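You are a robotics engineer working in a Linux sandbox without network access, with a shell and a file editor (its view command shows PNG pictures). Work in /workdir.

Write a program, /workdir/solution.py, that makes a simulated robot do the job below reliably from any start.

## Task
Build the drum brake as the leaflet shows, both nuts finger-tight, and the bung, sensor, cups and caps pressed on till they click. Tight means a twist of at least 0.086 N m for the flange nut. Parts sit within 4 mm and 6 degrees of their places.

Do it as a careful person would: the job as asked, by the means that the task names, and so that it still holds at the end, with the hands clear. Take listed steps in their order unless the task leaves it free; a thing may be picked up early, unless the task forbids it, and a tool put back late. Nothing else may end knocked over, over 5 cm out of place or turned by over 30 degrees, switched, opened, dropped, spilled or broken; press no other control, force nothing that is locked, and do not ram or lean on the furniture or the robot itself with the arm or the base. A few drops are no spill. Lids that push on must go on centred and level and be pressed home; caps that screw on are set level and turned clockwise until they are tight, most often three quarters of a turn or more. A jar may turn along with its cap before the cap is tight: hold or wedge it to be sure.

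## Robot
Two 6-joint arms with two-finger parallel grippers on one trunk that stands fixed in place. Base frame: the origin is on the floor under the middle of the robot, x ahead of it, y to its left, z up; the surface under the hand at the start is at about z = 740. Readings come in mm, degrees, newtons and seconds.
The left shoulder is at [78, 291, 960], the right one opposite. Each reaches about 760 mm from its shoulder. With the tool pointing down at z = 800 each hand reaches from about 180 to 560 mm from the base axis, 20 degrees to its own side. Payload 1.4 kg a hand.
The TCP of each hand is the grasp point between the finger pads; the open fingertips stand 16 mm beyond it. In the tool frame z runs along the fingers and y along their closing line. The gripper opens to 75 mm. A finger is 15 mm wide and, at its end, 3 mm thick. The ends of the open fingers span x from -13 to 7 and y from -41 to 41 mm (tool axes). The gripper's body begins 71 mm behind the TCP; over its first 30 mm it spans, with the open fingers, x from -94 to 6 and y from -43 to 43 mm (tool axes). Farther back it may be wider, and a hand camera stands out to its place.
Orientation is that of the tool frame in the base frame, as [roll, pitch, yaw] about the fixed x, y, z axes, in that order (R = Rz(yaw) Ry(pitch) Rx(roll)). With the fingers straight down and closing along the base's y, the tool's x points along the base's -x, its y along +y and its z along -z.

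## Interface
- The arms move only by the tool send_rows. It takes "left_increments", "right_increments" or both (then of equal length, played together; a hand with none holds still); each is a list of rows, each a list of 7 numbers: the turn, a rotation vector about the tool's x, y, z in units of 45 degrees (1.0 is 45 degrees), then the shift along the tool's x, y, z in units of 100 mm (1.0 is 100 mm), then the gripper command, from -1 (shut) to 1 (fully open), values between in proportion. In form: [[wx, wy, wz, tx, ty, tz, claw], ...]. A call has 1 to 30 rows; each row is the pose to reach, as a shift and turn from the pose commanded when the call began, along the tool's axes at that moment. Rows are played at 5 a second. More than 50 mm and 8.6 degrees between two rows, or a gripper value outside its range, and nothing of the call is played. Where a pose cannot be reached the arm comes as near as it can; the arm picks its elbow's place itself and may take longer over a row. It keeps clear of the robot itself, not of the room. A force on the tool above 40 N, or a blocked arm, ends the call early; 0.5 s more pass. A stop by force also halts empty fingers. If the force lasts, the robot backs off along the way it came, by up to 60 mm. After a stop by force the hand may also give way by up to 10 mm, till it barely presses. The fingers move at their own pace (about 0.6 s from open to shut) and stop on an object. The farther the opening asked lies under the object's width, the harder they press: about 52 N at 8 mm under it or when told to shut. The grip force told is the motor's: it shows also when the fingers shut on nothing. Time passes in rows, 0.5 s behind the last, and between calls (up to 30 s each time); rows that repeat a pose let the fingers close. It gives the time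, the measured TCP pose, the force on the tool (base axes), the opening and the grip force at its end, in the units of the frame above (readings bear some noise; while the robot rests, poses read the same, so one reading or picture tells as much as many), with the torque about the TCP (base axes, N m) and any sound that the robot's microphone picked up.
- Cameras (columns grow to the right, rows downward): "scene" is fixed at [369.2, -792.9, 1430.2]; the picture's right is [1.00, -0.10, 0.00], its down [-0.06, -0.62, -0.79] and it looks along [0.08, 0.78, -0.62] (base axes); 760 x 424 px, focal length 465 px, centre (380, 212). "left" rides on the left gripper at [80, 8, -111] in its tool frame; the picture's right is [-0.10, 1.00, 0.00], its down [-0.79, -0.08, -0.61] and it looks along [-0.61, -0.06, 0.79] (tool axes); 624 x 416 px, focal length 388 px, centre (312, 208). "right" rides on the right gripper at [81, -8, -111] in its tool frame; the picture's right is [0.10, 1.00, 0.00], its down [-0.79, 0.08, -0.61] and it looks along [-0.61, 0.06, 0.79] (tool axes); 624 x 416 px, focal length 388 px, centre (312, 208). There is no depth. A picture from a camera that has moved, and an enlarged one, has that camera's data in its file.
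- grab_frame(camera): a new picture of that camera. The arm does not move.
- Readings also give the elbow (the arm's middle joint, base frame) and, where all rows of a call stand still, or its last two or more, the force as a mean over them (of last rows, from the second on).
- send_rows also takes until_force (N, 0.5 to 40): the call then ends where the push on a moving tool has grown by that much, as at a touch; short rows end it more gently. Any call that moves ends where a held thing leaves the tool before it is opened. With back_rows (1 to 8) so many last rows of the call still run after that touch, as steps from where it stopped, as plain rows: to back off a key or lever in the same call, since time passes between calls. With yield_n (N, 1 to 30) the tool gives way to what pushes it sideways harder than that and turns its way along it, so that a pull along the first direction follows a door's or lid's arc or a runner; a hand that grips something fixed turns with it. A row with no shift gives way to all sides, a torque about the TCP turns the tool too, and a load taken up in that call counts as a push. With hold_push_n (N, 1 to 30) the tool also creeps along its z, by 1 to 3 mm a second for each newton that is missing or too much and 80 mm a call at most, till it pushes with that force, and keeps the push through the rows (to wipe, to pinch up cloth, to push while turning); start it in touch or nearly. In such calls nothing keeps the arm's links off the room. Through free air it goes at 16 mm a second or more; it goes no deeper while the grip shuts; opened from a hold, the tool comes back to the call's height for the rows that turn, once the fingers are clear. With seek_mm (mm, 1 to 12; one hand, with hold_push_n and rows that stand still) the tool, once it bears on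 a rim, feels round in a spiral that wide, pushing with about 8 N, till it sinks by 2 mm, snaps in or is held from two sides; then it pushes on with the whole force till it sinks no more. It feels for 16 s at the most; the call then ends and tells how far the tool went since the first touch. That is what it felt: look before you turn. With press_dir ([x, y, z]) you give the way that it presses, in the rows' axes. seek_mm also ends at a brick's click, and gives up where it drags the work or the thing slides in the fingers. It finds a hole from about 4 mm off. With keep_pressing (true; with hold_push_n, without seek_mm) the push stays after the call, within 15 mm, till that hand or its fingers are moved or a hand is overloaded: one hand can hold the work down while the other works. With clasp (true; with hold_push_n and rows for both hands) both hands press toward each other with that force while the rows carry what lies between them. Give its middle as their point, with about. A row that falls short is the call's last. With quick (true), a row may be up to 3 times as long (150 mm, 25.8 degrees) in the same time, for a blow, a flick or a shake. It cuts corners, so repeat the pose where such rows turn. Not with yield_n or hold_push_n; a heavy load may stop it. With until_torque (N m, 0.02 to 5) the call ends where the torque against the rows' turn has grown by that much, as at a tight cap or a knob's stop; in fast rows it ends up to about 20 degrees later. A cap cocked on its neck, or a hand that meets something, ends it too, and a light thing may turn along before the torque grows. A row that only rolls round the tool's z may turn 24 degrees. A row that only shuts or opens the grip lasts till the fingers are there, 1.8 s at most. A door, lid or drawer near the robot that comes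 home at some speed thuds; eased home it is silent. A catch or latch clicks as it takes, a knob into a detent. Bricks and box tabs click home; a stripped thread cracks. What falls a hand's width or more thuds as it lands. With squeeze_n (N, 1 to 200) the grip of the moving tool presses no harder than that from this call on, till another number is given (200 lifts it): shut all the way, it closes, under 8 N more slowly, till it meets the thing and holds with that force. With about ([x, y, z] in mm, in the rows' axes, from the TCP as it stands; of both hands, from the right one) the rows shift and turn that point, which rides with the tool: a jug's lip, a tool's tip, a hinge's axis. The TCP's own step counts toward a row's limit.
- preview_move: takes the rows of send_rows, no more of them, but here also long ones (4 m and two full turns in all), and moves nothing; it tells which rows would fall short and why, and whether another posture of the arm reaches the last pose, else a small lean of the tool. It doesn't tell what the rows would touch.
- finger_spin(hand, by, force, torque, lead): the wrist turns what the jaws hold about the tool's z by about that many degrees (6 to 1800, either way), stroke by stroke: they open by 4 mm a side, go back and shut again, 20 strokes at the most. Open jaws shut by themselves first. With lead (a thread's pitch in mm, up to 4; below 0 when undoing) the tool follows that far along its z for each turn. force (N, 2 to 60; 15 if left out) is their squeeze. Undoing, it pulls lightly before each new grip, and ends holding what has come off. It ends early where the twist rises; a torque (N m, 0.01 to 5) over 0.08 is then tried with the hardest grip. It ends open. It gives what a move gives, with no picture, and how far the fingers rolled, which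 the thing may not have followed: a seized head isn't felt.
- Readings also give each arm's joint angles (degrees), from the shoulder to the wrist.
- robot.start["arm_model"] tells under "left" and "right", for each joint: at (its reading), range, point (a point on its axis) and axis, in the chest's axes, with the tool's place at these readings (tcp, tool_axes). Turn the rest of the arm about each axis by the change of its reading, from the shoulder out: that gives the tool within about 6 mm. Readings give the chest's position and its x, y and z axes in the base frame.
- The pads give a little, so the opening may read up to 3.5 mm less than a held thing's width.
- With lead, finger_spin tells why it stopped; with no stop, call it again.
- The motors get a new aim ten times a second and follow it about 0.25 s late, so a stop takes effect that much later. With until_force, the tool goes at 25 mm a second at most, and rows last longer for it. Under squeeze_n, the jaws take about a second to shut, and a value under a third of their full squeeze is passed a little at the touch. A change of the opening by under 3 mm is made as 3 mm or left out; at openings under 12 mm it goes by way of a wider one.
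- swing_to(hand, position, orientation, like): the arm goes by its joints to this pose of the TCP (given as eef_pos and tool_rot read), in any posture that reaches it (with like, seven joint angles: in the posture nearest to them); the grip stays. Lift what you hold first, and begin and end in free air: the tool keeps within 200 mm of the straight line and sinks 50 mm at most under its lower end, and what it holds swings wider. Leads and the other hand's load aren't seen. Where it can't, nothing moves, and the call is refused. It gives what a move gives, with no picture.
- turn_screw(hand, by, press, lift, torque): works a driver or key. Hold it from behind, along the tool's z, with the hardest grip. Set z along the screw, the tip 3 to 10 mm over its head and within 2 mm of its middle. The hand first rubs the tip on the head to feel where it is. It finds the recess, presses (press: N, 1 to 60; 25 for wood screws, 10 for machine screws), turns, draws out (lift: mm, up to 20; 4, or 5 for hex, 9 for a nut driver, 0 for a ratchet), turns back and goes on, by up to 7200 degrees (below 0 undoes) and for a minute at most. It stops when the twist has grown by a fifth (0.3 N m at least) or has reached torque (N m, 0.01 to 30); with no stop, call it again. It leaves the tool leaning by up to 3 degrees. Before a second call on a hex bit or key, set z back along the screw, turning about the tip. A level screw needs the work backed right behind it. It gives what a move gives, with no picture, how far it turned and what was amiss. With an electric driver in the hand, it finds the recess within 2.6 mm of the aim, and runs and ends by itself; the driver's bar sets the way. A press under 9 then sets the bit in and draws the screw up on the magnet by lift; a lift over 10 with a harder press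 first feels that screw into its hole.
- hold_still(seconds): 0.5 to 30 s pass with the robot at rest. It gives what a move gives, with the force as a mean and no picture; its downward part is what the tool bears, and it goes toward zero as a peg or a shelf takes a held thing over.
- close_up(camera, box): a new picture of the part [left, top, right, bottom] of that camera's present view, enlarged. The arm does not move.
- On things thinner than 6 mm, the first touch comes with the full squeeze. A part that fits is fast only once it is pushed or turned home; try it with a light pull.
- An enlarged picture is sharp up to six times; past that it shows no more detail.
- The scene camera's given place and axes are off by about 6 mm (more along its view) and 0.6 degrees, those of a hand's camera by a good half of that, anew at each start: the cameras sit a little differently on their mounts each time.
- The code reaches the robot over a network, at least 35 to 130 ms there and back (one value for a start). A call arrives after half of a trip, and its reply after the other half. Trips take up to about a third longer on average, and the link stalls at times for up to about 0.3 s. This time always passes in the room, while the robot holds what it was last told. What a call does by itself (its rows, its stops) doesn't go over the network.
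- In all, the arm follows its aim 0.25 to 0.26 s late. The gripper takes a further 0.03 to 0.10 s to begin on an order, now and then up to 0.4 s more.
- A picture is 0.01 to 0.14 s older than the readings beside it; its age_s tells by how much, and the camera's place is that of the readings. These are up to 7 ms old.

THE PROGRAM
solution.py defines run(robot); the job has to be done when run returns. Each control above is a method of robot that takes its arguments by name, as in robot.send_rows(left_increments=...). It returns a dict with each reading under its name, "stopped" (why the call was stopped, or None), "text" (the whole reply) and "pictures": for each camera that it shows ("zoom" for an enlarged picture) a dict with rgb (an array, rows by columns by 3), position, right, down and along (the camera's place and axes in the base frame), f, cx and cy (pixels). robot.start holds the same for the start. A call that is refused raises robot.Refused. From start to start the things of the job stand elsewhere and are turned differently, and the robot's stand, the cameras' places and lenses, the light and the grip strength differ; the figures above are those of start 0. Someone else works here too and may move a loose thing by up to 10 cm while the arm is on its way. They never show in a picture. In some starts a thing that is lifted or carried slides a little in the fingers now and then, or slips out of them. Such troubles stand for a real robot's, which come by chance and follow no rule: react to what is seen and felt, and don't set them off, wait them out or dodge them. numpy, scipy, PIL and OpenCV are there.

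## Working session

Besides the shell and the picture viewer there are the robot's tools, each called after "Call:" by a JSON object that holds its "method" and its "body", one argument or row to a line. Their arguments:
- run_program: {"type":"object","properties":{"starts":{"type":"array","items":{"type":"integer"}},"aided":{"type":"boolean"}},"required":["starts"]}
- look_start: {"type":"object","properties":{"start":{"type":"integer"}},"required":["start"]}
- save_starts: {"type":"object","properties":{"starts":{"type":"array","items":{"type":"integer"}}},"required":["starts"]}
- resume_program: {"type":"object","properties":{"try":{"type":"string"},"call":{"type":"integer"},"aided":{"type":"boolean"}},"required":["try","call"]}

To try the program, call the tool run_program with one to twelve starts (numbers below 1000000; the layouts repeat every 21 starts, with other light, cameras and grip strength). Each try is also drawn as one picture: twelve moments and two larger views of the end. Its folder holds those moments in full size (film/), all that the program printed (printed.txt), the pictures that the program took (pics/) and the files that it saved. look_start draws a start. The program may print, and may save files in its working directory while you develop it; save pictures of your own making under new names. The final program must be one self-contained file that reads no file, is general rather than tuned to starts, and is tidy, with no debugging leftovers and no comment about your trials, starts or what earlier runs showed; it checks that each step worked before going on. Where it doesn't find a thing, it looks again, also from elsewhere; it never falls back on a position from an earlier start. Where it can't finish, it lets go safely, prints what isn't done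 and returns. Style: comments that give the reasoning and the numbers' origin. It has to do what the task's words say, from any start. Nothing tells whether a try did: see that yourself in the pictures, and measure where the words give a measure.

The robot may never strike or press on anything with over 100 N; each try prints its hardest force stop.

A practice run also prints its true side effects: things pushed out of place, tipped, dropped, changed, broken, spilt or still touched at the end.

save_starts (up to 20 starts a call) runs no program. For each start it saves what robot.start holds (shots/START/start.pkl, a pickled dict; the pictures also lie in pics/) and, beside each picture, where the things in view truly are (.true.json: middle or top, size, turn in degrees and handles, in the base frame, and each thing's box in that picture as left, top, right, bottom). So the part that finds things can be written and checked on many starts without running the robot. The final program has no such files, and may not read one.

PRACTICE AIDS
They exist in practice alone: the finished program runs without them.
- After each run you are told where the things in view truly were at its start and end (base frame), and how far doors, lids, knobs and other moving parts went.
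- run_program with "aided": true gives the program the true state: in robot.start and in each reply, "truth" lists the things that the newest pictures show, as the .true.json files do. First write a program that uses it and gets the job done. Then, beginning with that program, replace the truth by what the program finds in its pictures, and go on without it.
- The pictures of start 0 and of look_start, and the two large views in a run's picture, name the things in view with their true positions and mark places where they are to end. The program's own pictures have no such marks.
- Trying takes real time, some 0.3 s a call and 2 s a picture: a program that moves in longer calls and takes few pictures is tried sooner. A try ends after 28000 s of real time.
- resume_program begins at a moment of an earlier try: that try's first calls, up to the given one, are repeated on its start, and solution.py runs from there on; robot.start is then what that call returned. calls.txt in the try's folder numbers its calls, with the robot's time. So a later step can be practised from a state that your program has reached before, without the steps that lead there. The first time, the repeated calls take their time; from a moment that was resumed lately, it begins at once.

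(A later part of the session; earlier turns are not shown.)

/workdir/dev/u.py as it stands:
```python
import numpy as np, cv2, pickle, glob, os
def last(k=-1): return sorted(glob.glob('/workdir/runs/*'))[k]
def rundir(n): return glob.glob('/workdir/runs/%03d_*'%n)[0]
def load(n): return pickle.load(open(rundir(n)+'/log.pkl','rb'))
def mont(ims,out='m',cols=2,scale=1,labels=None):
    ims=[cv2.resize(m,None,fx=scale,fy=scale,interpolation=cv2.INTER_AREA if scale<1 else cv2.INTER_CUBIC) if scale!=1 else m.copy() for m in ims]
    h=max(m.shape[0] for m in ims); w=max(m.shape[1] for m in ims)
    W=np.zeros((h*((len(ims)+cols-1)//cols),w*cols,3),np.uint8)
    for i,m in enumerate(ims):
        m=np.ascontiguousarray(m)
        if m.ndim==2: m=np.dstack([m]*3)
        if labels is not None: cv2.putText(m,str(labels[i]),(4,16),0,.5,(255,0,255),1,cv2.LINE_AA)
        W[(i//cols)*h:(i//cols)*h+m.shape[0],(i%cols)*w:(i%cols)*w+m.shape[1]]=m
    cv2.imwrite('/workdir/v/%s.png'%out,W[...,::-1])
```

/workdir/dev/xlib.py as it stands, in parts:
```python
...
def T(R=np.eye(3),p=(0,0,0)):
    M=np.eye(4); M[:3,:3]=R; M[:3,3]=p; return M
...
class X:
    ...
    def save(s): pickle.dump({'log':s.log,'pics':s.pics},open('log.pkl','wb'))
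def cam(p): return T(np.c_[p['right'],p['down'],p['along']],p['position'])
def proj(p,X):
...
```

View /workdir/v/b.png

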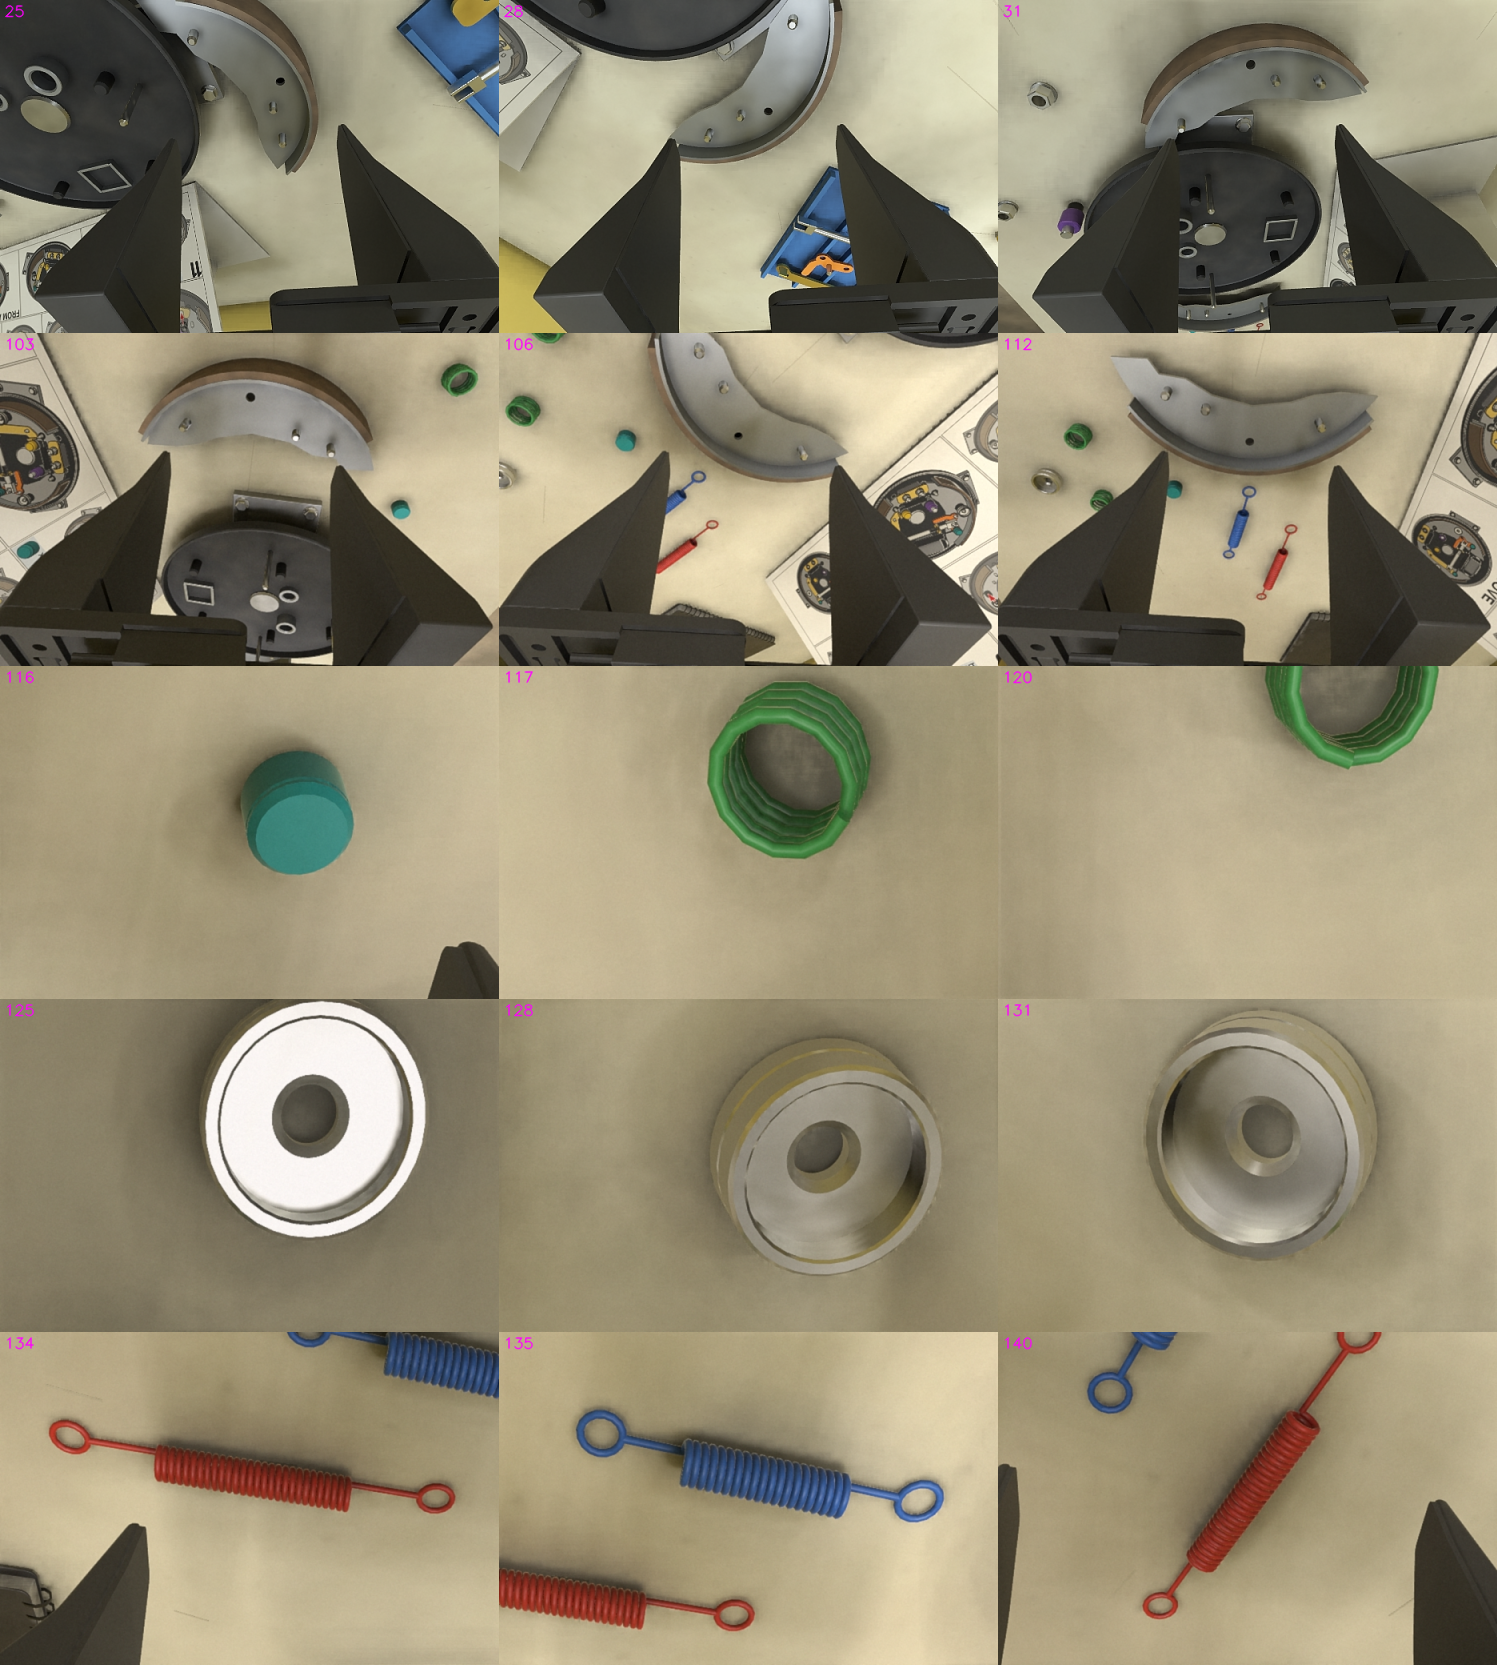

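```bash
cd /workdir/dev; cat > geo.py <<'E'
import numpy as np
import cv2
from scipy.spatial import Delaunay
from scipy.spatial.transform import Rotation

# ---------------------------------------------------------------- poses (4 x 4 matrices; mm and degrees)

UP = np.array([0.0, 0.0, 1.0])


def turn(x=0.0, y=0.0, z=0.0):
    """The pose that turns by a rotation vector."""
    pose = np.eye(4)
    pose[:3, :3] = cv2.Rodrigues(np.radians([x, y, z], dtype=float))[0]
    return pose


def shift(x=0.0, y=0.0, z=0.0):
    pose = np.eye(4)
    pose[:3, 3] = x, y, z
    return pose


def inv(pose):
    back = np.eye(4)
    back[:3, :3] = pose[:3, :3].T
    back[:3, 3] = -pose[:3, :3].T @ pose[:3, 3]
    return back


def from_twist(twist):
    """A small motion, given as three shifts and a rotation vector, as a pose."""
    return shift(*twist[:3]) @ turn(*twist[3:])


def to_twist(pose):
    return np.r_[pose[:3, 3], Rotation.from_matrix(pose[:3, :3]).as_rotvec(degrees=True)]


def carry(pose):
    """The 6 x 6 matrix that takes a twist from a pose's own frame into the frame that the pose is given in."""
    rot, out = pose[:3, :3], np.zeros((6, 6))
    out[:3, :3] = out[3:, 3:] = rot
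    out[:3, 3:] = np.cross(pose[:3, 3], rot, axisb=0, axisc=0) * np.pi / 180
    return out


def apply(pose, points):
    return np.asarray(points, float) @ pose[:3, :3].T + pose[:3, 3]


def unit(vectors):
    return vectors / (np.linalg.norm(vectors, axis=-1, keepdims=True) + 1e-12)


def heading(pose):
    return np.degrees(np.arctan2(pose[1, 0], pose[0, 0]))


def wrap(angle, period=360.0):
    return (angle + period / 2) % period - period / 2


def spread(*sigmas):
    return np.diag(np.square(np.array(sigmas, float)))


# ---------------------------------------------------------------- shapes

# Rough colours under neutral light. They only tell which way the colour should change across an edge.
# Bare metal mirrors whatever is around it, so it has none.
COLOURS = dict(table=(190, 185, 160), dark=(58, 58, 60), post=(30, 30, 30), light=(150, 150, 145), grey=(120, 120, 120),
               web=(135, 138, 142), brown=(110, 78, 52), black=(35, 35, 35), finger=(45, 44, 38), purple=(105, 55, 135),
               yellow=(205, 160, 25), teal=(35, 135, 130), green=(55, 130, 55), red=(170, 40, 30), blue=(45, 90, 160),
               tray=(45, 90, 140), orange=(215, 115, 40), brass=(160, 130, 45), metal=(np.nan,) * 3)
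PAINTS = list(COLOURS)
PALETTE = np.array(list(COLOURS.values()), float)


class Shape:
    """Triangles, which hide things, and line pieces, which may show as edges.

    A line has the normals of the two faces beside it if it shows only as an outline, and zeros if it is a crease."""

    def __init__(self, triangles, paints, lines, normals):
        self.triangles, self.paints, self.lines, self.normals = triangles, paints, lines, normals

    def __add__(self, other):
        return Shape(*(np.concatenate(pair) for pair in zip(vars(self).values(), vars(other).values())))

    def __radd__(self, zero):
        return self

    def at(self, pose):
        return Shape(apply(pose, self.triangles), self.paints, apply(pose, self.lines), self.normals @ pose[:3, :3].T)

    def plain(self):
        """The same solid without edges to look for."""
        return Shape(self.triangles, self.paints, self.lines[:0], self.normals[:0])


def loft(rings, paint, creases=True, sharp=32.0):
    """The skin over a stack of closed rings of points, anticlockwise seen from above and listed upwards."""
    rings = np.asarray(rings, float)
    ahead = np.roll(rings, -1, 1)
    a, b, c, d = rings[:-1], ahead[:-1], ahead[1:], rings[1:]
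    normal = unit(np.cross(c - a, d - b))
    beside = np.stack([normal, np.roll(normal, 1, 1)], 2)
    beside[(beside[:, :, 0] * beside[:, :, 1]).sum(-1) < np.cos(np.radians(sharp))] = 0
    around = np.stack([rings, ahead], 2)[np.broadcast_to(creases, len(rings))].reshape(-1, 2, 3)
    names = np.broadcast_to([PAINTS.index(name) for name in paint.split()], len(a))
    return Shape(np.stack([np.stack([a, b, c], 2), np.stack([a, c, d], 2)], 2).reshape(-1, 3, 3),
                 np.repeat(names, 2 * rings.shape[1]),
                 np.concatenate([around, np.stack([a, d], 2).reshape(-1, 2, 3)]),
                 np.concatenate([np.zeros_like(around), beside.reshape(-1, 2, 3)]))


def arc(radius, first=0.0, last=345.0, count=24, x=0.0, y=0.0):
    angles = np.radians(np.linspace(first, last, count))
    return np.c_[x + radius * np.cos(angles), y + radius * np.sin(angles)]


def level(outline, z):
    return np.c_[outline, np.full(len(outline), z)]


def lathe(profile, paint, x=0.0, y=0.0, count=24, creases=True):
    """A turned piece. The profile of (radius, height) runs up the outside and down the inside."""
    return loft([level(arc(r, 0, 360 - 360 / count, count, x, y), z) for r, z in profile], paint, creases)


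def slab(outline, low, high, paint, holes=()):
    """A flat piece with an anticlockwise outline and round holes (x, y, radius)."""
    outline = np.asarray(outline, float)
    bores = [arc(r, x=x, y=y)[::-1] for x, y, r in holes]
    walls = sum(loft([level(rim, low), level(rim, high)], paint) for rim in [outline] + bores)
    # Points along the long sides keep the triangles of the faces inside the outline.
    sides = [np.linspace(a, b, int(np.linalg.norm(b - a) / 10) + 1, endpoint=False)
             for a, b in zip(outline, np.roll(outline, -1, 0))]
    points = np.concatenate(sides + bores)
    faces = points[Delaunay(points).simplices]
    faces = faces[[cv2.pointPolygonTest(outline.astype(np.float32), tuple(middle), False) > 0
                   and all(np.hypot(*(middle - (x, y))) > r for x, y, r in holes) for middle in faces.mean(1)]]
    faces = np.concatenate([np.insert(faces, 2, high, 2), np.insert(faces[:, ::-1], 2, low, 2)])
    return walls + Shape(faces, np.full(len(faces), PAINTS.index(paint)), walls.lines[:0], walls.normals[:0])


def oblong(length, width, corner=0.0, x=0.0, y=0.0):
    """The outline of a rectangle, with round corners if wanted."""
    return np.concatenate([arc(corner, 90 * k, 90 * k + 90, 5 if corner else 1,
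                               x + sx * (length / 2 - corner), y + sy * (width / 2 - corner))
                           for k, (sx, sy) in enumerate([(1, 1), (-1, 1), (-1, -1), (1, -1)])])


def pin(x, y, radius, low, high, bevel, paint="metal"):
    return lathe([(radius, low), (radius, high - bevel), (radius - bevel, high), (0, high)], paint, x, y, 18)


# ---------------------------------------------------------------- seeing a shape in a picture

class Picture:
    """One picture, for things given in its camera's frame."""

    def __init__(self, data):
        self.rgb = np.asarray(data["rgb"])
        self.focal, self.centre = data["f"], np.array([data["cx"], data["cy"]]) - 0.5
        self.size = np.array(self.rgb.shape[1::-1])
        self.smooth = {}

    def project(self, points):
        return points[..., :2] / np.maximum(points[..., 2:], 1.0) * self.focal + self.centre

    def rays(self, pixels):
        return np.insert((np.asarray(pixels, float) - self.centre) / self.focal, 2, 1.0, -1)

    def holds(self, pixels, margin=0):
        return ((pixels > margin) & (pixels < self.size - 1 - margin)).all(-1)

    def sample(self, pixels, blur):
        if blur not in self.smooth:
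            self.smooth[blur] = cv2.GaussianBlur(self.rgb.astype(np.float32), (0, 0), blur)
        return cv2.remap(self.smooth[blur], pixels.astype(np.float32), None, cv2.INTER_LINEAR,
                         borderMode=cv2.BORDER_REPLICATE)


def first_hit(picture, solid, pixels):
    """Depth and paint of the nearest face behind each pixel; the table's paint where there is none."""
    tri = solid.triangles
    keep = ((np.cross(tri[:, 1] - tri[:, 0], tri[:, 2] - tri[:, 0]) * tri[:, 0]).sum(1) < -1e-6) & (tri[..., 2].min(1) > 5)
    tri, paints = tri[keep], solid.paints[keep]
    corner = picture.project(tri)
    low, high = corner.min(1), corner.max(1)
    # Pair each triangle with the pixels in its range of columns, then weed the pairs out.
    order = np.argsort(pixels[:, 0])
    first, last = (np.searchsorted(pixels[order, 0], side[:, 0]) for side in (low, high))
    face = np.repeat(np.arange(len(tri)), last - first)
    point = order[np.arange(len(face)) + np.repeat(last - np.cumsum(last - first), last - first)]
    keep = (pixels[point, 1] >= low[face, 1]) & (pixels[point, 1] <= high[face, 1])
    face, point = face[keep], point[keep]
    away = corner[face] - pixels[point, None]
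    b, c = np.roll(away, -1, 1), np.roll(away, -2, 1)
    share = b[..., 0] * c[..., 1] - b[..., 1] * c[..., 0]
    share /= share.sum(1, keepdims=True) - 1e-12
    keep = (share > -1e-6).all(1)
    face, point = face[keep], point[keep]
    found = 1 / (share[keep] / tri[face, :, 2]).sum(1)
    order = np.argsort(-found)
    depth, paint = np.full(len(pixels), 1e6), np.zeros(len(pixels), int)
    depth[point[order]], paint[point[order]] = found[order], paints[face[order]]
    return depth, paint


class Edges:
    """Points along the edges of a shape that a picture should show, with the colour step expected across each."""

    def __init__(self, picture, shape, pose, others=None, gap=5.0, backdrop="table"):
        seen = shape.at(pose)
        facing = (seen.normals * seen.lines[:, :1]).sum(-1)
        ends = picture.project(seen.lines)
        length = np.linalg.norm(ends[:, 1] - ends[:, 0], axis=1)
        length *= (facing[:, 0] * facing[:, 1] <= 0) & (seen.lines[..., 2].min(1) > 20)
        total = np.cumsum(length)
        marks = np.arange(gap / 2, total[-1], gap)
        line = np.searchsorted(total, marks)
        part = 1 - (total[line] - marks) / length[line]
        points = seen.lines[line, 0] + part[:, None] * (seen.lines[line, 1] - seen.lines[line, 0])
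        pixels = picture.project(points)
        keep = picture.holds(pixels, 3)
        line, part, points, pixels = line[keep], part[keep], points[keep], pixels[keep]
        normals = unit(ends[line, 1] - ends[line, 0])[:, ::-1] * (1, -1)
        depth, paint = (a.reshape(3, -1) for a in first_hit(
            picture, seen if others is None else seen + others,
            np.concatenate([pixels - 1.2 * normals, pixels + 1.2 * normals, pixels])))
        # An edge shows if nothing lies before it, or before the pixels on one side of it.
        keep = (depth[2] > points[:, 2] - 0.4) & (paint[:2] != PAINTS.index("finger")).all(0) \
            if backdrop != "any" else depth[2] > points[:, 2] - 0.4
        self.line, self.part, self.pixels, self.normals = line[keep], part[keep], pixels[keep], normals[keep]
        self.points = apply(inv(pose), points[keep])
        self.paint = paint[:2, keep]
        colours = np.log(PALETTE[self.paint] + 20)
        step = np.nan_to_num(colours[1] - colours[0])
        self.step = unit(step) * (np.linalg.norm(step, axis=1, keepdims=True) > 0.6)
        self.outline = np.abs(depth[0] - depth[1])[keep] > 1.5
        self.picture = picture

    def search(self, reach, blur=1.0):
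        """The best few edge crossings within reach of each point: their offsets (pixels) and strengths (0 to 1)."""
        stride = max(blur, 1.0)
        steps = np.arange(-int(reach / stride) - 2, int(reach / stride) + 3) * stride
        grid = self.pixels[:, None] + steps[:, None] * self.normals[:, None]
        along = self.normals[:, None, ::-1] * (1.5 * blur, -1.5 * blur)
        colour = sum(self.picture.sample(grid + k * along, blur) for k in (-1, 0, 1)) / 3
        slope = (colour[:, 2:] - colour[:, :-2]) / (colour[:, 1:-1] + 25)
        score = np.where(self.step.any(1)[:, None], (slope * self.step[:, None]).sum(-1), np.linalg.norm(slope, axis=-1))
        before, here, after = score[:, :-2], score[:, 1:-1], score[:, 2:]
        offset = steps[2:-2] + stride * np.clip((before - after) / (2 * (before - 2 * here + after) - 1e-9), -0.5, 0.5)
        # Grain gives slopes of about 0.02, the weakest true edges 0.05, most of them 0.2 and more.
        strength = np.where((here > before) & (here >= after) & (here > 0.02), here ** 2 / (here ** 2 + 0.1 ** 2), 0)
        best = np.argsort(-strength, 1)[:, :5]
        self.offset, self.strength = (np.take_along_axis(a, best, 1) for a in (offset, strength))

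    def match(self, pose, sigma):
        """How far each point lies from its likely crossing at this pose, how sure that is, and its slope by the pose."""
        points = apply(pose, self.points)
        miss = self.offset - ((self.picture.project(points) - self.pixels) * self.normals).sum(1)[:, None]
        weight = self.strength * np.exp(-0.5 * (miss / sigma) ** 2)
        total = weight.sum(1)
        pull = np.c_[self.normals, -(self.normals * points[:, :2]).sum(1) / points[:, 2]] * self.picture.focal / points[:, 2:]
        pull = pull @ pose[:3, :3]
        return ((weight * miss).sum(1) / (total + 1e-9), total / (total + 0.15),
                np.c_[pull, np.cross(self.points, pull) * np.pi / 180])
E
cat > fitdev.py <<'E'
from geo import *
import u
np.set_printoptions(suppress=True,precision=2,linewidth=200)
def campose(p):
    M=np.eye(4); M[:3,:3]=Rotation.from_matrix(np.c_[p['right'],p['down'],p['along']]).as_matrix(); M[:3,3]=p['position']; return M
def draw(pic,shape,pose,others=None,gamma=.7,scale=1,col=(255,0,255),img=None,gap=3,**kw):
    e=Edges(pic,shape,pose,others,gap=gap,**kw)
    if img is None:
        img=(255*(pic.rgb/255.)**gamma).astype(np.uint8)
        if scale!=1: img=cv2.resize(img,None,fx=scale,fy=scale,interpolation=cv2.INTER_CUBIC)
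    for x,y in np.round((e.pixels+.5)*scale-.5).astype(int): img[y,x]=col
    return img
def refine(pics,shape,pose,cov,others=None,stages=((24,2),(8,1),(3,1)),**kw):
    prior=pose; info0=np.linalg.inv(cov)
    for reach,blur in stages:
        es=[Edges(p,shape,pose,others,**kw) for p in pics]; es=[e for e in es if len(e.line)]
        for e in es: e.search(reach*1.5,blur)
        for sigma in np.geomspace(reach/2,max(reach/6,.8),8):
            r,w,J=(np.concatenate(a) for a in zip(*[e.match(pose,sigma) for e in es]))
            w=w/(sigma**2*4)
            H=J.T@(J*w[:,None]); pose=pose@from_twist(np.linalg.solve(H+info0,J.T@(w*r)-info0@to_twist(inv(prior)@pose)))
    q=np.concatenate([e.match(pose,1.)[1] for e in es]).mean()
    return pose,q,H
def bundle(make,par,views,free=None,stages=((6,1),(4,1),(3,1),(2,1)),psig=1.0,**kw):
    """views: list of dict(pics,pose,cov,others,prior). par: dict name->value. Fits params and poses."""
    names=list(par if free is None else free); par=dict(par); p0=dict(par); n=len(names)
    for v in views: v.setdefault('prior',v['pose'])
    for reach,blur in stages:
        S=make(par); dS=[]
        for k in names:
            q=dict(par); q[k]+=.01; dS.append((make(q).lines-S.lines)/.01)
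        dS=np.array(dS); E=[]
        for v in views:
            es=[Edges(p,S,v['pose'],v.get('others'),**kw) for p in v['pics']]; es=[e for e in es if len(e.line)]
            for e in es:
                e.search(reach*1.5,blur); e.p0=e.points.copy(); e.d=dS[:,e.line,0]*(1-e.part[:,None])+dS[:,e.line,1]*e.part[:,None]
            E.append(es)
        dp=np.zeros(n); base=np.array([par[k]-p0[k] for k in names])
        for sigma in np.geomspace(reach/2,max(reach/4,.8),6):
            N=n+6*len(views); H=np.zeros((N,N)); g=np.zeros(N); H[:n,:n]=np.eye(n)/psig**2; g[:n]=-(base+dp)/psig**2
            for i,(v,es) in enumerate(zip(views,E)):
                ix=np.r_[0:n,n+6*i:n+6*i+6]; I=np.linalg.inv(v['cov'])
                H[np.ix_(ix[n:],ix[n:])]+=I; g[ix[n:]]-=I@to_twist(inv(v['prior'])@v['pose'])
                for e in es:
                    e.points=e.p0+np.tensordot(dp,e.d,1); r,w,J=e.match(v['pose'],sigma); w=w/(sigma**2*4)
                    J=np.c_[(e.d*J[None,:,:3]).sum(-1).T,J]; H[np.ix_(ix,ix)]+=J.T@(J*w[:,None]); g[ix]+=J.T@(w*r)
            d=np.linalg.solve(H,g); dp+=d[:n]
            for i,v in enumerate(views): v['pose']=v['pose']@from_twist(d[n+6*i:n+6*i+6])
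        for k,x in zip(names,dp): par[k]+=x
    sd=np.sqrt(np.diag(np.linalg.inv(H)))[:n]
    print(' '.join('%s=%.2f(%.2f)'%(k,par[k],s) for k,s in zip(names,sd)))
    print('q',np.array([np.concatenate([e.match(v['pose'],1.)[1] for e in es]).mean() for v,es in zip(views,E)]))
    return par
def ortho(pic,pose,z,x0,x1,y0,y1,res=8,grid=10,gamma=.7):
    """top view of plane z in the body frame: x to the right, y up"""
    xs=np.arange(x0,x1,1/res); ys=np.arange(y1,y0,-1/res); X,Y=np.meshgrid(xs,ys)
    uv=pic.project(apply(pose,np.dstack([X,Y,np.full_like(X,z)]))).astype(np.float32)
    img=cv2.remap((255*(pic.rgb/255.)**gamma).astype(np.uint8),uv,None,cv2.INTER_CUBIC)
    if grid:
        for x in np.arange(np.ceil(x0/grid)*grid,x1,grid):
            c=int(round((x-x0)*res)); img[::3,min(c,img.shape[1]-1)]=(255,255,255); cv2.putText(img,'%d'%x,(c+2,12),0,.4,(255,0,255),1)
        for y in np.arange(np.ceil(y0/grid)*grid,y1,grid):
            c=int(round((y1-y)*res)); img[min(c,img.shape[0]-1),::3]=(255,255,255); cv2.putText(img,'%d'%y,(2,c-2),0,.4,(255,0,255),1)
    return img
E
cat > p1.py <<'E'
from fitdev import *
from scipy.optimize import least_squares
P=u.load(6)['pics']
# hand-picked points in the zooms of view 0 and 85
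M={'A':(-28.4,29,12),'B':(-24.6,-22.7,5.5),'H':(0,0,2),'S1':(-79,15,37),'S2':(-79,-15,37),'P1':(0,80,40),'P2':(0,-80,40)}
obs={2:dict(A=(442,134),B=(316,207),H=(404,212),S1=(311,95),S2=(226,155),P2=(238,377)),
 87:dict(A=(247,278),B=(125,185),H=(123,258),S1=(368,232),S2=(296,169))}
for i,o in obs.items():
    pic=Picture(P[i]); C=campose(P[i]); pose=inv(C)@shift(522,7,773)@turn(z=0)
    f=lambda t:np.r_[(pic.project(apply(pose@from_twist(t),[M[k] for k in o]))-list(o.values())).ravel(),t/[20,20,20,3,3,20]]
    t=least_squares(f,np.zeros(6)).x; print(t,f(t)[:-6]); np.save('/tmp/pose%d.npy'%i,pose@from_twist(t))
ims=[]
for i,j in((2,2),(87,89)):
    pose=np.load('/tmp/pose%d.npy'%i)
    ims.append(ortho(Picture(P[j]),pose,5,-120,120,-120,120,res=3.3,grid=20))
u.mont(ims,'a')
E
python3 p1.py
```

```text
[14.09 42.33 -4.26  2.03  1.41  0.32] [-0.54  0.55 -0.71  0.71  0.88 -0.67  0.55 -0.34 -0.39  0.01  0.19 -0.23]
[ 7.09 33.35 -6.48  1.32  2.31 -1.44] [ 0.61  1.39 -0.37  1.21 -0.33 -1.96 -0.31 -0.76  0.36  0.1 ]
```

View /workdir/v/a.png

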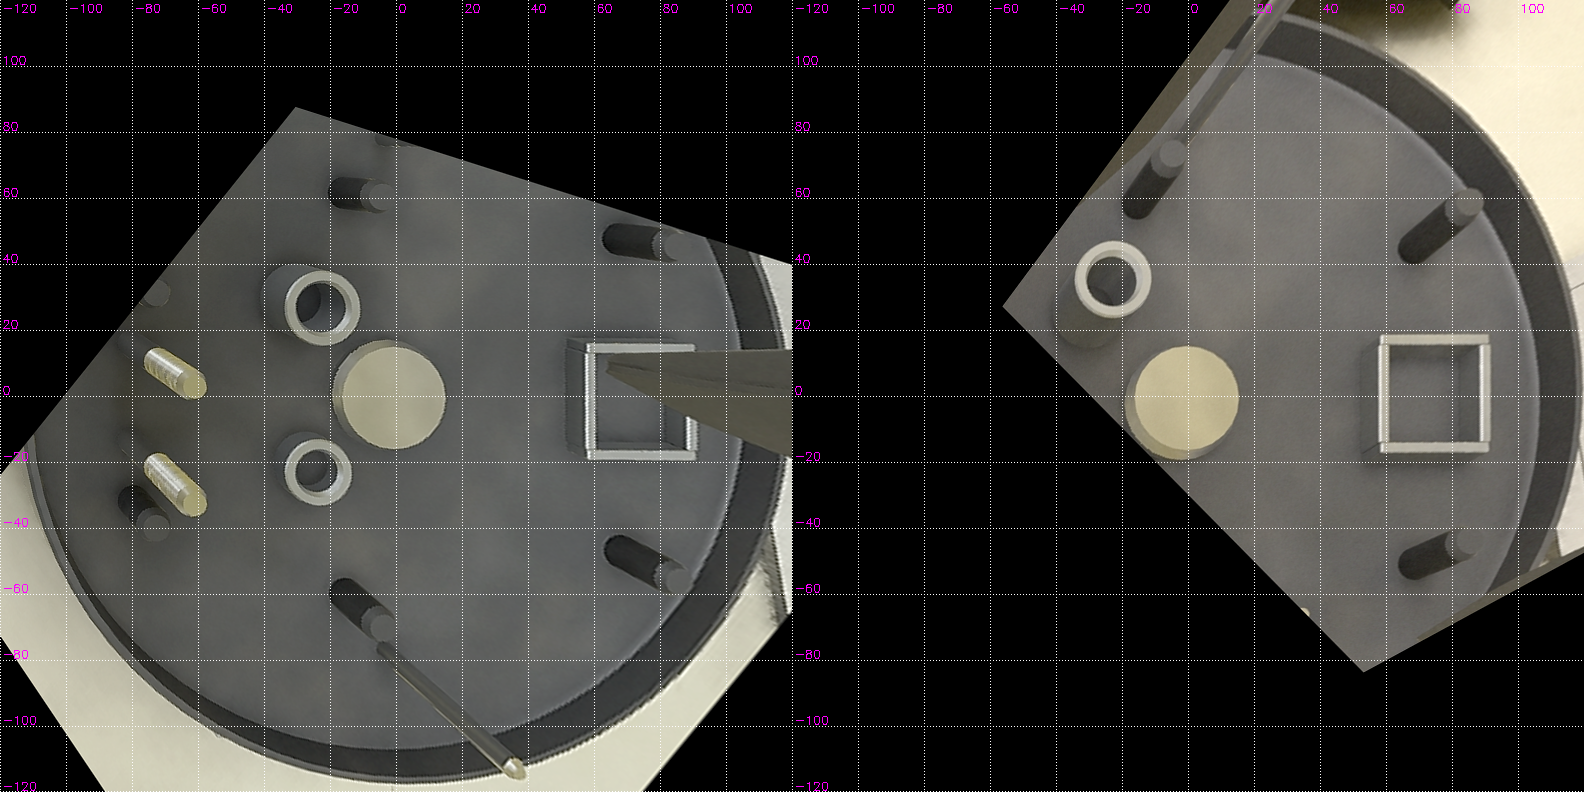

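```bash
cd /workdir/dev; cat > pm.py <<'E'
from fitdev import *
def plate(p):
    g=lambda s:[p[k] for k in s.split()]
    Ro,Ri,Rh,Rl=g('Ro Ri Rh Rl')
    s=lathe([(Ro,Rl),(Ro,Rh),(Ri,Rh),(Ri,0),(0,0)],'post dark post dark',count=96)
    s+=lathe([(p['hr'],0),(p['hr'],p['hh']),(0,p['hh'])],'metal light',count=36)
    for k in 'AB':
        x,y,ro,ri,h,c=(p[k+n] for n in('x','y','ro','ri','h','c'))
        s+=lathe([(ro,0),(ro,h-.5),(ro-.5,h),(ri+c,h),(ri,h-c),(ri,0)],'dark light light light dark',x,y,creases=[0,1,0,0,1,0]*1==1 if False else np.array([0,1,0,0,1,0],bool))
    for sg in(1,-1):
        for k in 'abc': s+=lathe([(p['pr'],0),(p['pr'],p['ph']-1),(p['pr']-1,p['ph']),(0,p['ph'])],'post post dark',p[k+'x'],sg*p[k+'y'],18,creases=np.array([1,0,1,0],bool))
        s+=pin(p['Sx'],sg*p['Sy'],p['Sr'],0,p['Sh'],p['Sb'])+pin(p['Px'],sg*80,p['Pr'],0,p['Ph'],p['Pb'])
    o=oblong(p['ql'],p['qw'],0,p['qx']); i=oblong(p['ql']-2*p['qt'],p['qw']-2*p['qt'],0,p['qx'])
    s+=loft([level(o,0),level(o,p['qh']),level(i,p['qh']),level(i,0)],'dark light dark',creases=np.array([0,1,1,0],bool))
    return s
par=dict(Ro=112,Ri=109,Rh=8,Rl=-3,hr=15.5,hh=3,Ax=-28.4,Ay=29,Aro=11,Ari=7,Ah=13,Ac=1,Bx=-24.6,By=-22.7,Bro=10,Bri=6,Bh=6.5,Bc=1,pr=4.5,ph=14,ax=-78,ay=34,bx=-12,by=62,cx=72,cy=48,Sx=-79,Sy=15,Sr=4,Sh=38,Sb=1.2,Px=0,Pr=2.5,Ph=41,Pb=1.2,qx=72,ql=32,qw=34,qt=3,qh=7)
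E
cat > p2.py <<'E'
from pm import *
import pickle,time
P=u.load(6)['pics']
W={'left':campose(P[2])@np.load('/tmp/pose2.npy')@shift(z=-1),'right':campose(P[87])@np.load('/tmp/pose87.npy')@shift(z=-1)}
S=plate(par); views=[]
for i in (0,5,10,15,20,85,90,95):
    pics=[Picture(P[i+k]) for k in range(5)]
    pose=inv(campose(P[i]))@W[P[i]['cam']]; t=time.time()
    pose,q,H=refine(pics[:1],S,pose,spread(15,15,15,4,4,4),stages=((30,3),(16,2),(6,1),(3,1)))
    print(i,q,time.time()-t,to_twist(inv(W[P[i]['cam']])@campose(P[i])@pose))
    views.append(dict(pics=pics[1:],pose=pose,cov=spread(15,15,15,4,4,4),full=pics[0]))
u.mont([draw(v['full'],S,v['pose'],gap=2) for v in views],'a',cols=3,scale=1)
pickle.dump(views,open('/tmp/pv.pkl','wb'))
E
python3 p2.py
```

```text
0 0.6897258341094767 0.07719898223876953 [-1.26  0.22  3.25 -0.66 -0.34 -0.24]
5 0.6503812007147353 0.06918954849243164 [-5.49 -1.72  3.16 -0.42 -0.35 -0.02]
10 0.6928577577401097 0.06235980987548828 [ 1.78 -3.67  2.19 -1.44 -0.27 -0.37]
15 0.6463313713545447 0.06837701797485352 [-4.38 -1.86  5.67 -0.31  0.02 -0.03]
20 0.6303267780762031 0.058751821517944336 [ 1.26 -4.88  6.31  0.23 -0.61 -0.39]
85 0.6444398465387955 0.06508064270019531 [-4.33 -4.15  6.79  0.15 -0.01  0.06]
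90 0.6423734691318422 0.0666201114654541 [ 0.43 -7.    6.12  0.12  0.   -0.25]
95 0.6654161182738012 0.06265878677368164 [ 0.07  0.65  8.41  0.4  -0.38 -0.07]
```

View /workdir/v/a.png

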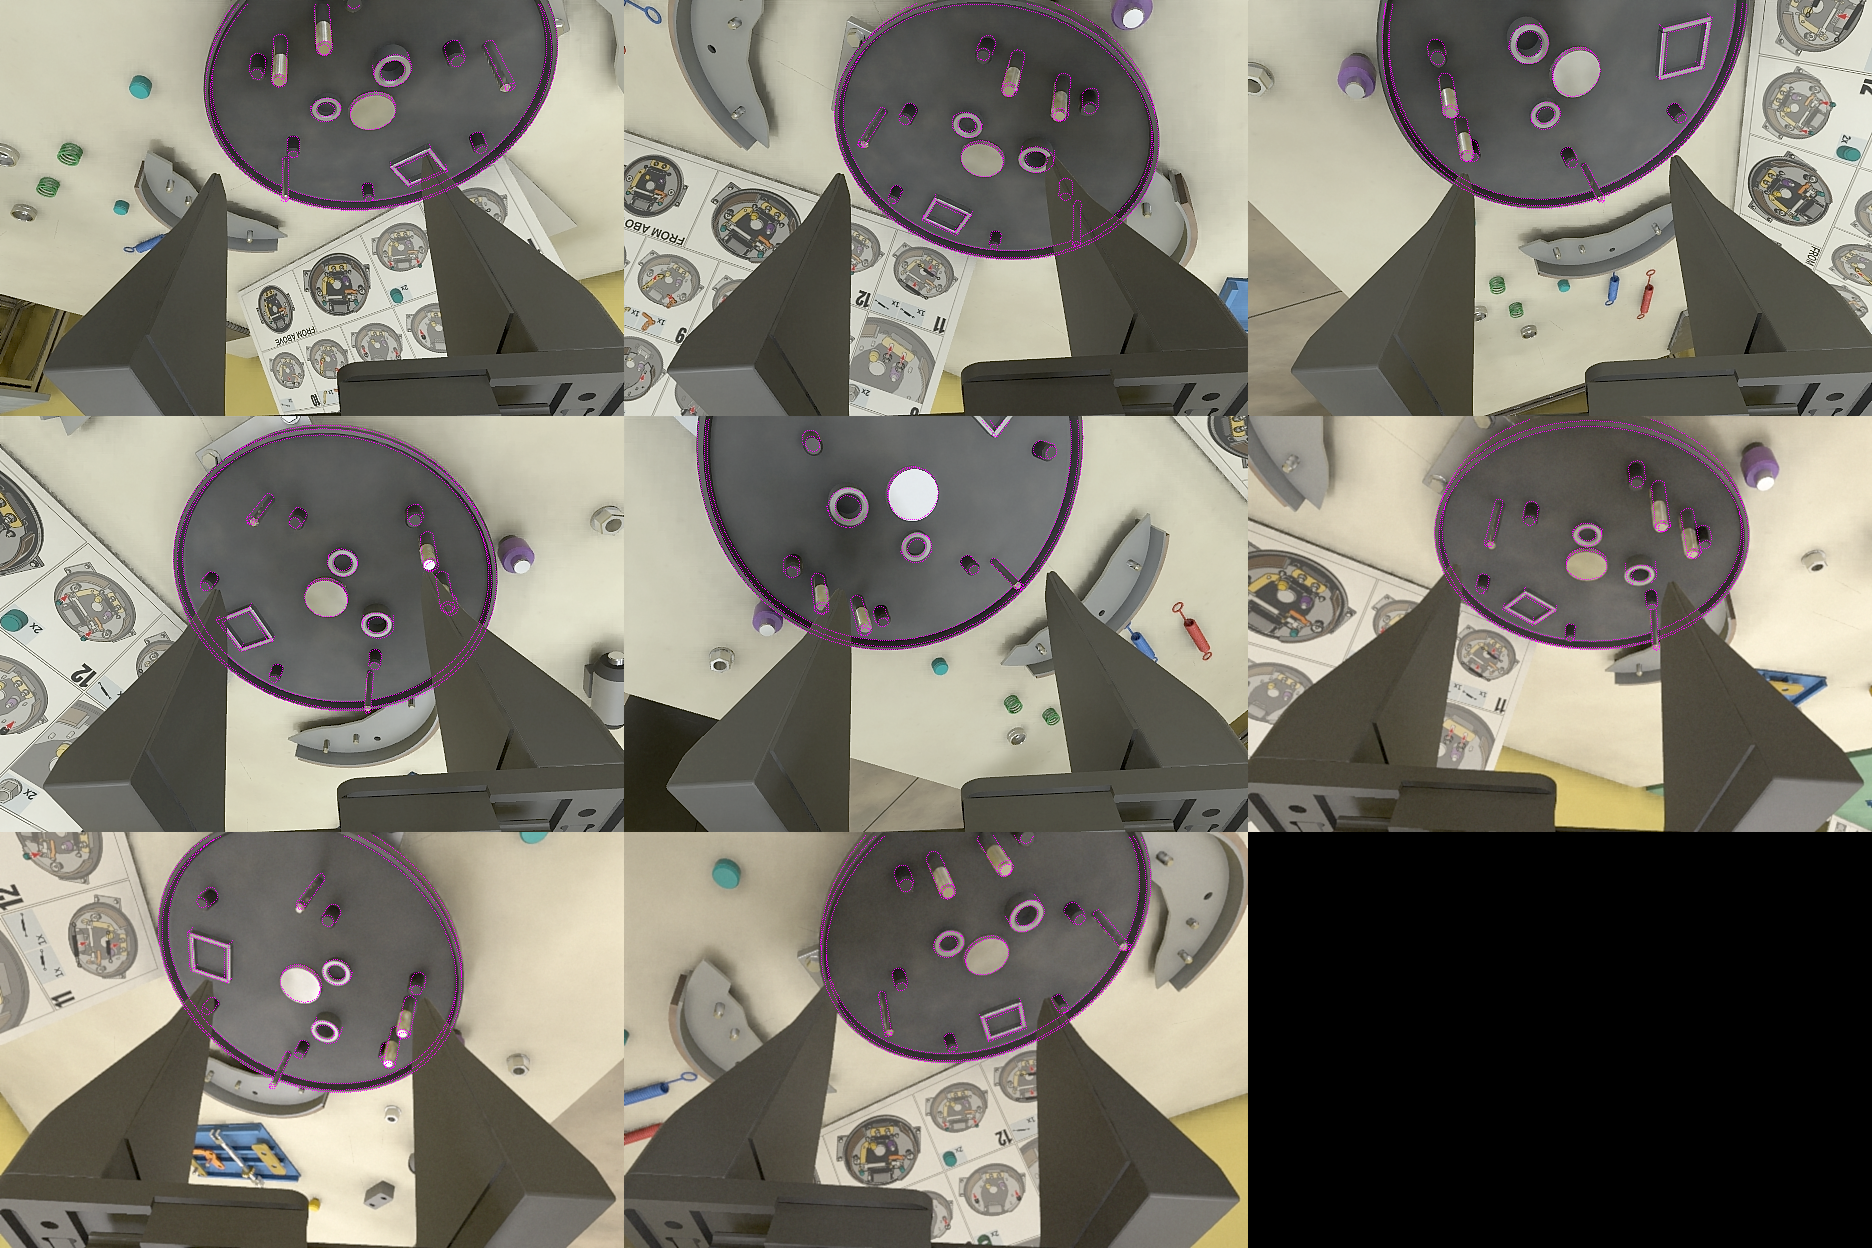

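```bash
cd /workdir/dev; cat > p3.py <<'E'
from pm import *
import pickle,time
views=pickle.load(open('/tmp/pv.pkl','rb'))
par=bundle(plate,par,views,stages=((10,1.5),(8,1),(6,1),(4,1),(3,1),(2,1),(2,1)),psig=2,gap=4)
S=plate(par)
pickle.dump((views,par),open('/tmp/pv2.pkl','wb'))
u.mont([draw(views[i]['pics'][k],S,views[i]['pose'],gap=5,scale=1.25) for i,k in((0,1),(0,3),(5,1),(5,3))],'a',cols=2,scale=1)
E
python3 p3.py
```

```text
Ro=111.69(0.03) Ri=111.64(0.03) Rh=8.78(0.02) Rl=-14.35(0.17) hr=15.85(0.01) hh=4.25(0.03) Ax=-27.17(0.03) Ay=29.36(0.02) Aro=11.19(0.02) Ari=7.23(0.02) Ah=12.27(0.05) Ac=1.23(0.06) Bx=-24.15(0.03) By=-22.25(0.02) Bro=10.18(0.02) Bri=6.28(0.02) Bh=6.21(0.05) Bc=1.35(0.06) pr=4.85(0.01) ph=14.84(0.04) ax=-77.72(0.03) ay=34.43(0.03) bx=-12.02(0.03) by=62.78(0.03) cx=72.94(0.04) cy=48.57(0.03) Sx=-78.70(0.03) Sy=15.21(0.02) Sr=4.10(0.01) Sh=37.27(0.05) Sb=1.02(0.03) Px=0.13(0.03) Pr=2.50(0.01) Ph=39.93(0.05) Pb=-0.14(0.03) qx=72.82(0.04) ql=33.38(0.05) qw=35.50(0.05) qt=3.18(0.03) qh=5.78(0.04)
q [0.73 0.69 0.78 0.62 0.76 0.66 0.7  0.7 ]
```

View /workdir/v/a.png

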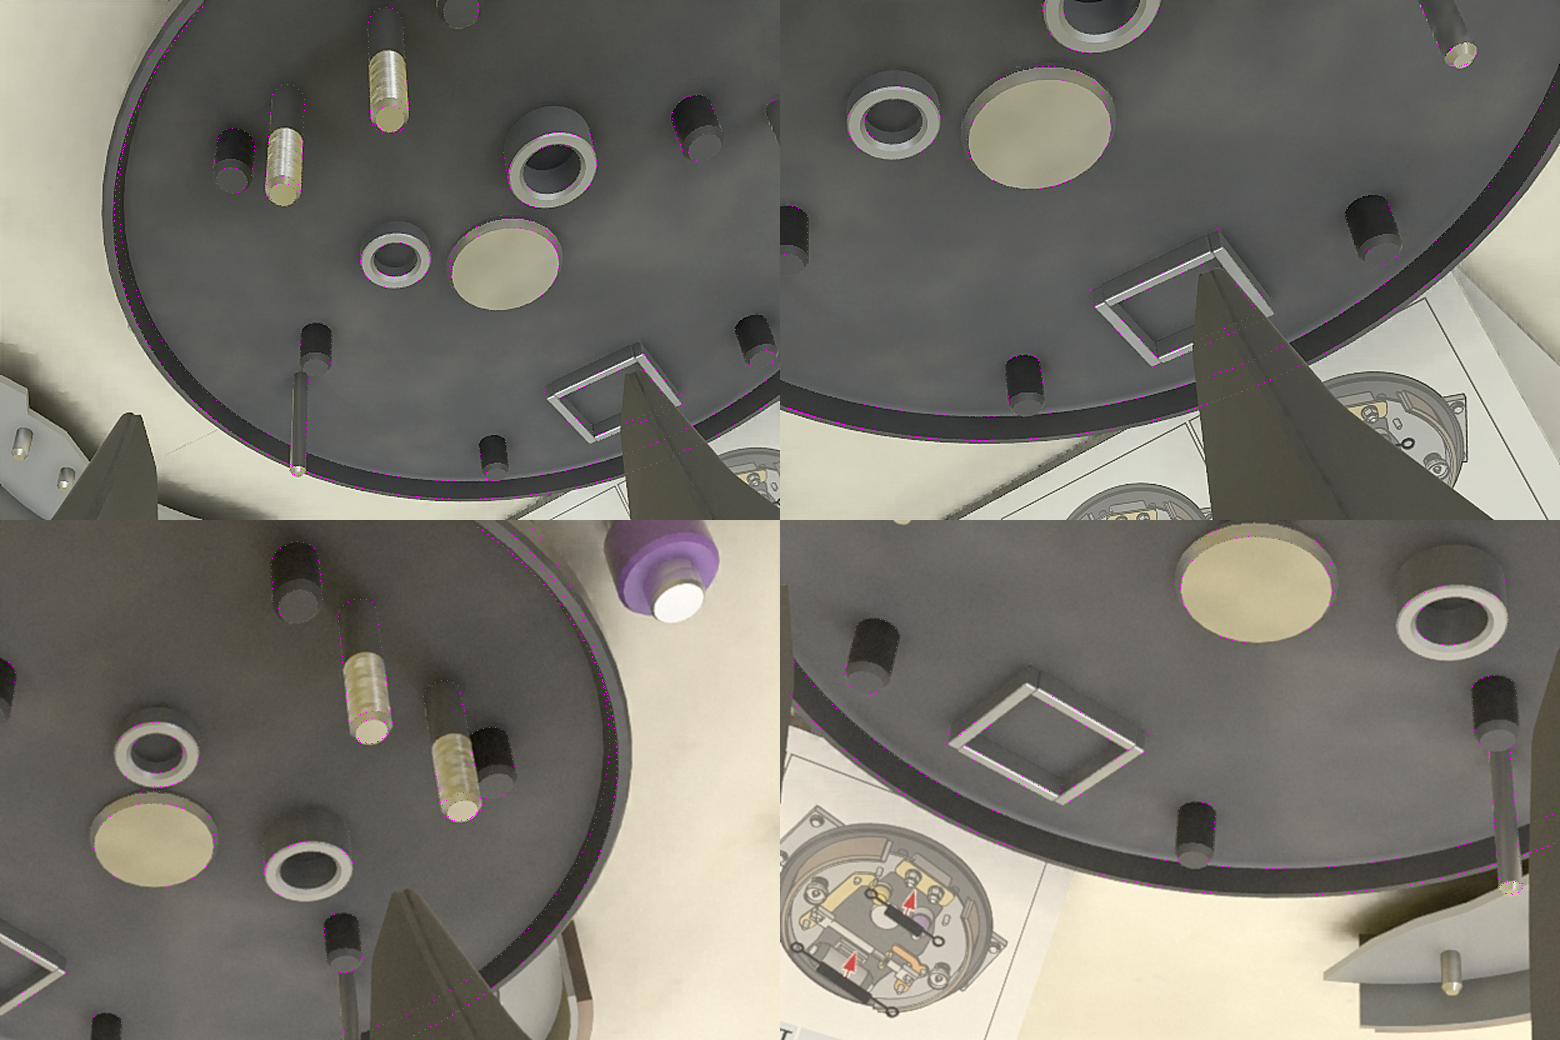

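```bash
cd /workdir/dev; sed -i "s/sg\*80,/sg*p['Py'],/" pm.py; cat > p3.py <<'E'
from pm import *
import pickle,time
views,par=pickle.load(open('/tmp/pv2.pkl','rb'))
par={k:v/1.0125 for k,v in par.items()}
for v in views: v['pose'][:3,3]/=1.0125; v['prior']=v['pose'].copy()
par.update(Ro=113,Ri=110,Rl=-4,Py=79,Pb=1.2,Ph=40,cx=72,cy=48,by=62)
free=[k for k in par if k not in('by','cy')]
par=bundle(plate,par,views,free,stages=((4,1),(4,1),(3,1),(2,1),(2,1),(2,1)),psig=1,gap=4)
S=plate(par)
pickle.dump((views,par),open('/tmp/pv3.pkl','wb'))
im=[draw(views[i]['pics'][k],S,views[i]['pose'],gap=4,scale=3,col=(255,0,255)) for i,k in((0,0),(5,1))]
u.mont([im[0][:500,900:1872],im[1][:700,750:1550],im[0][700:,1200:]],'a',cols=2,scale=.75)
E
python3 p3.py
```

```text
Ro=112.95(0.04) Ri=110.70(0.04) Rh=8.26(0.02) Rl=-5.36(0.14) hr=15.64(0.01) hh=4.38(0.03) Ax=-26.88(0.03) Ay=29.03(0.02) Aro=11.06(0.02) Ari=7.14(0.02) Ah=12.32(0.05) Ac=1.22(0.06) Bx=-23.90(0.03) By=-21.95(0.02) Bro=10.06(0.02) Bri=6.21(0.02) Bh=6.35(0.05) Bc=1.34(0.06) pr=4.78(0.01) ph=14.84(0.04) ax=-76.83(0.04) ay=33.99(0.03) bx=-11.90(0.03) cx=72.13(0.04) Sx=-77.84(0.03) Sy=15.00(0.02) Sr=4.05(0.01) Sh=37.00(0.05) Sb=1.00(0.03) Px=0.09(0.03) Pr=2.47(0.01) Ph=40.92(0.06) Pb=1.05(0.04) qx=71.94(0.05) ql=33.02(0.05) qw=35.07(0.05) qt=3.14(0.03) qh=5.98(0.04) Py=78.99(0.03)
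q [0.73 0.73 0.77 0.67 0.73 0.7  0.71 0.72]
```

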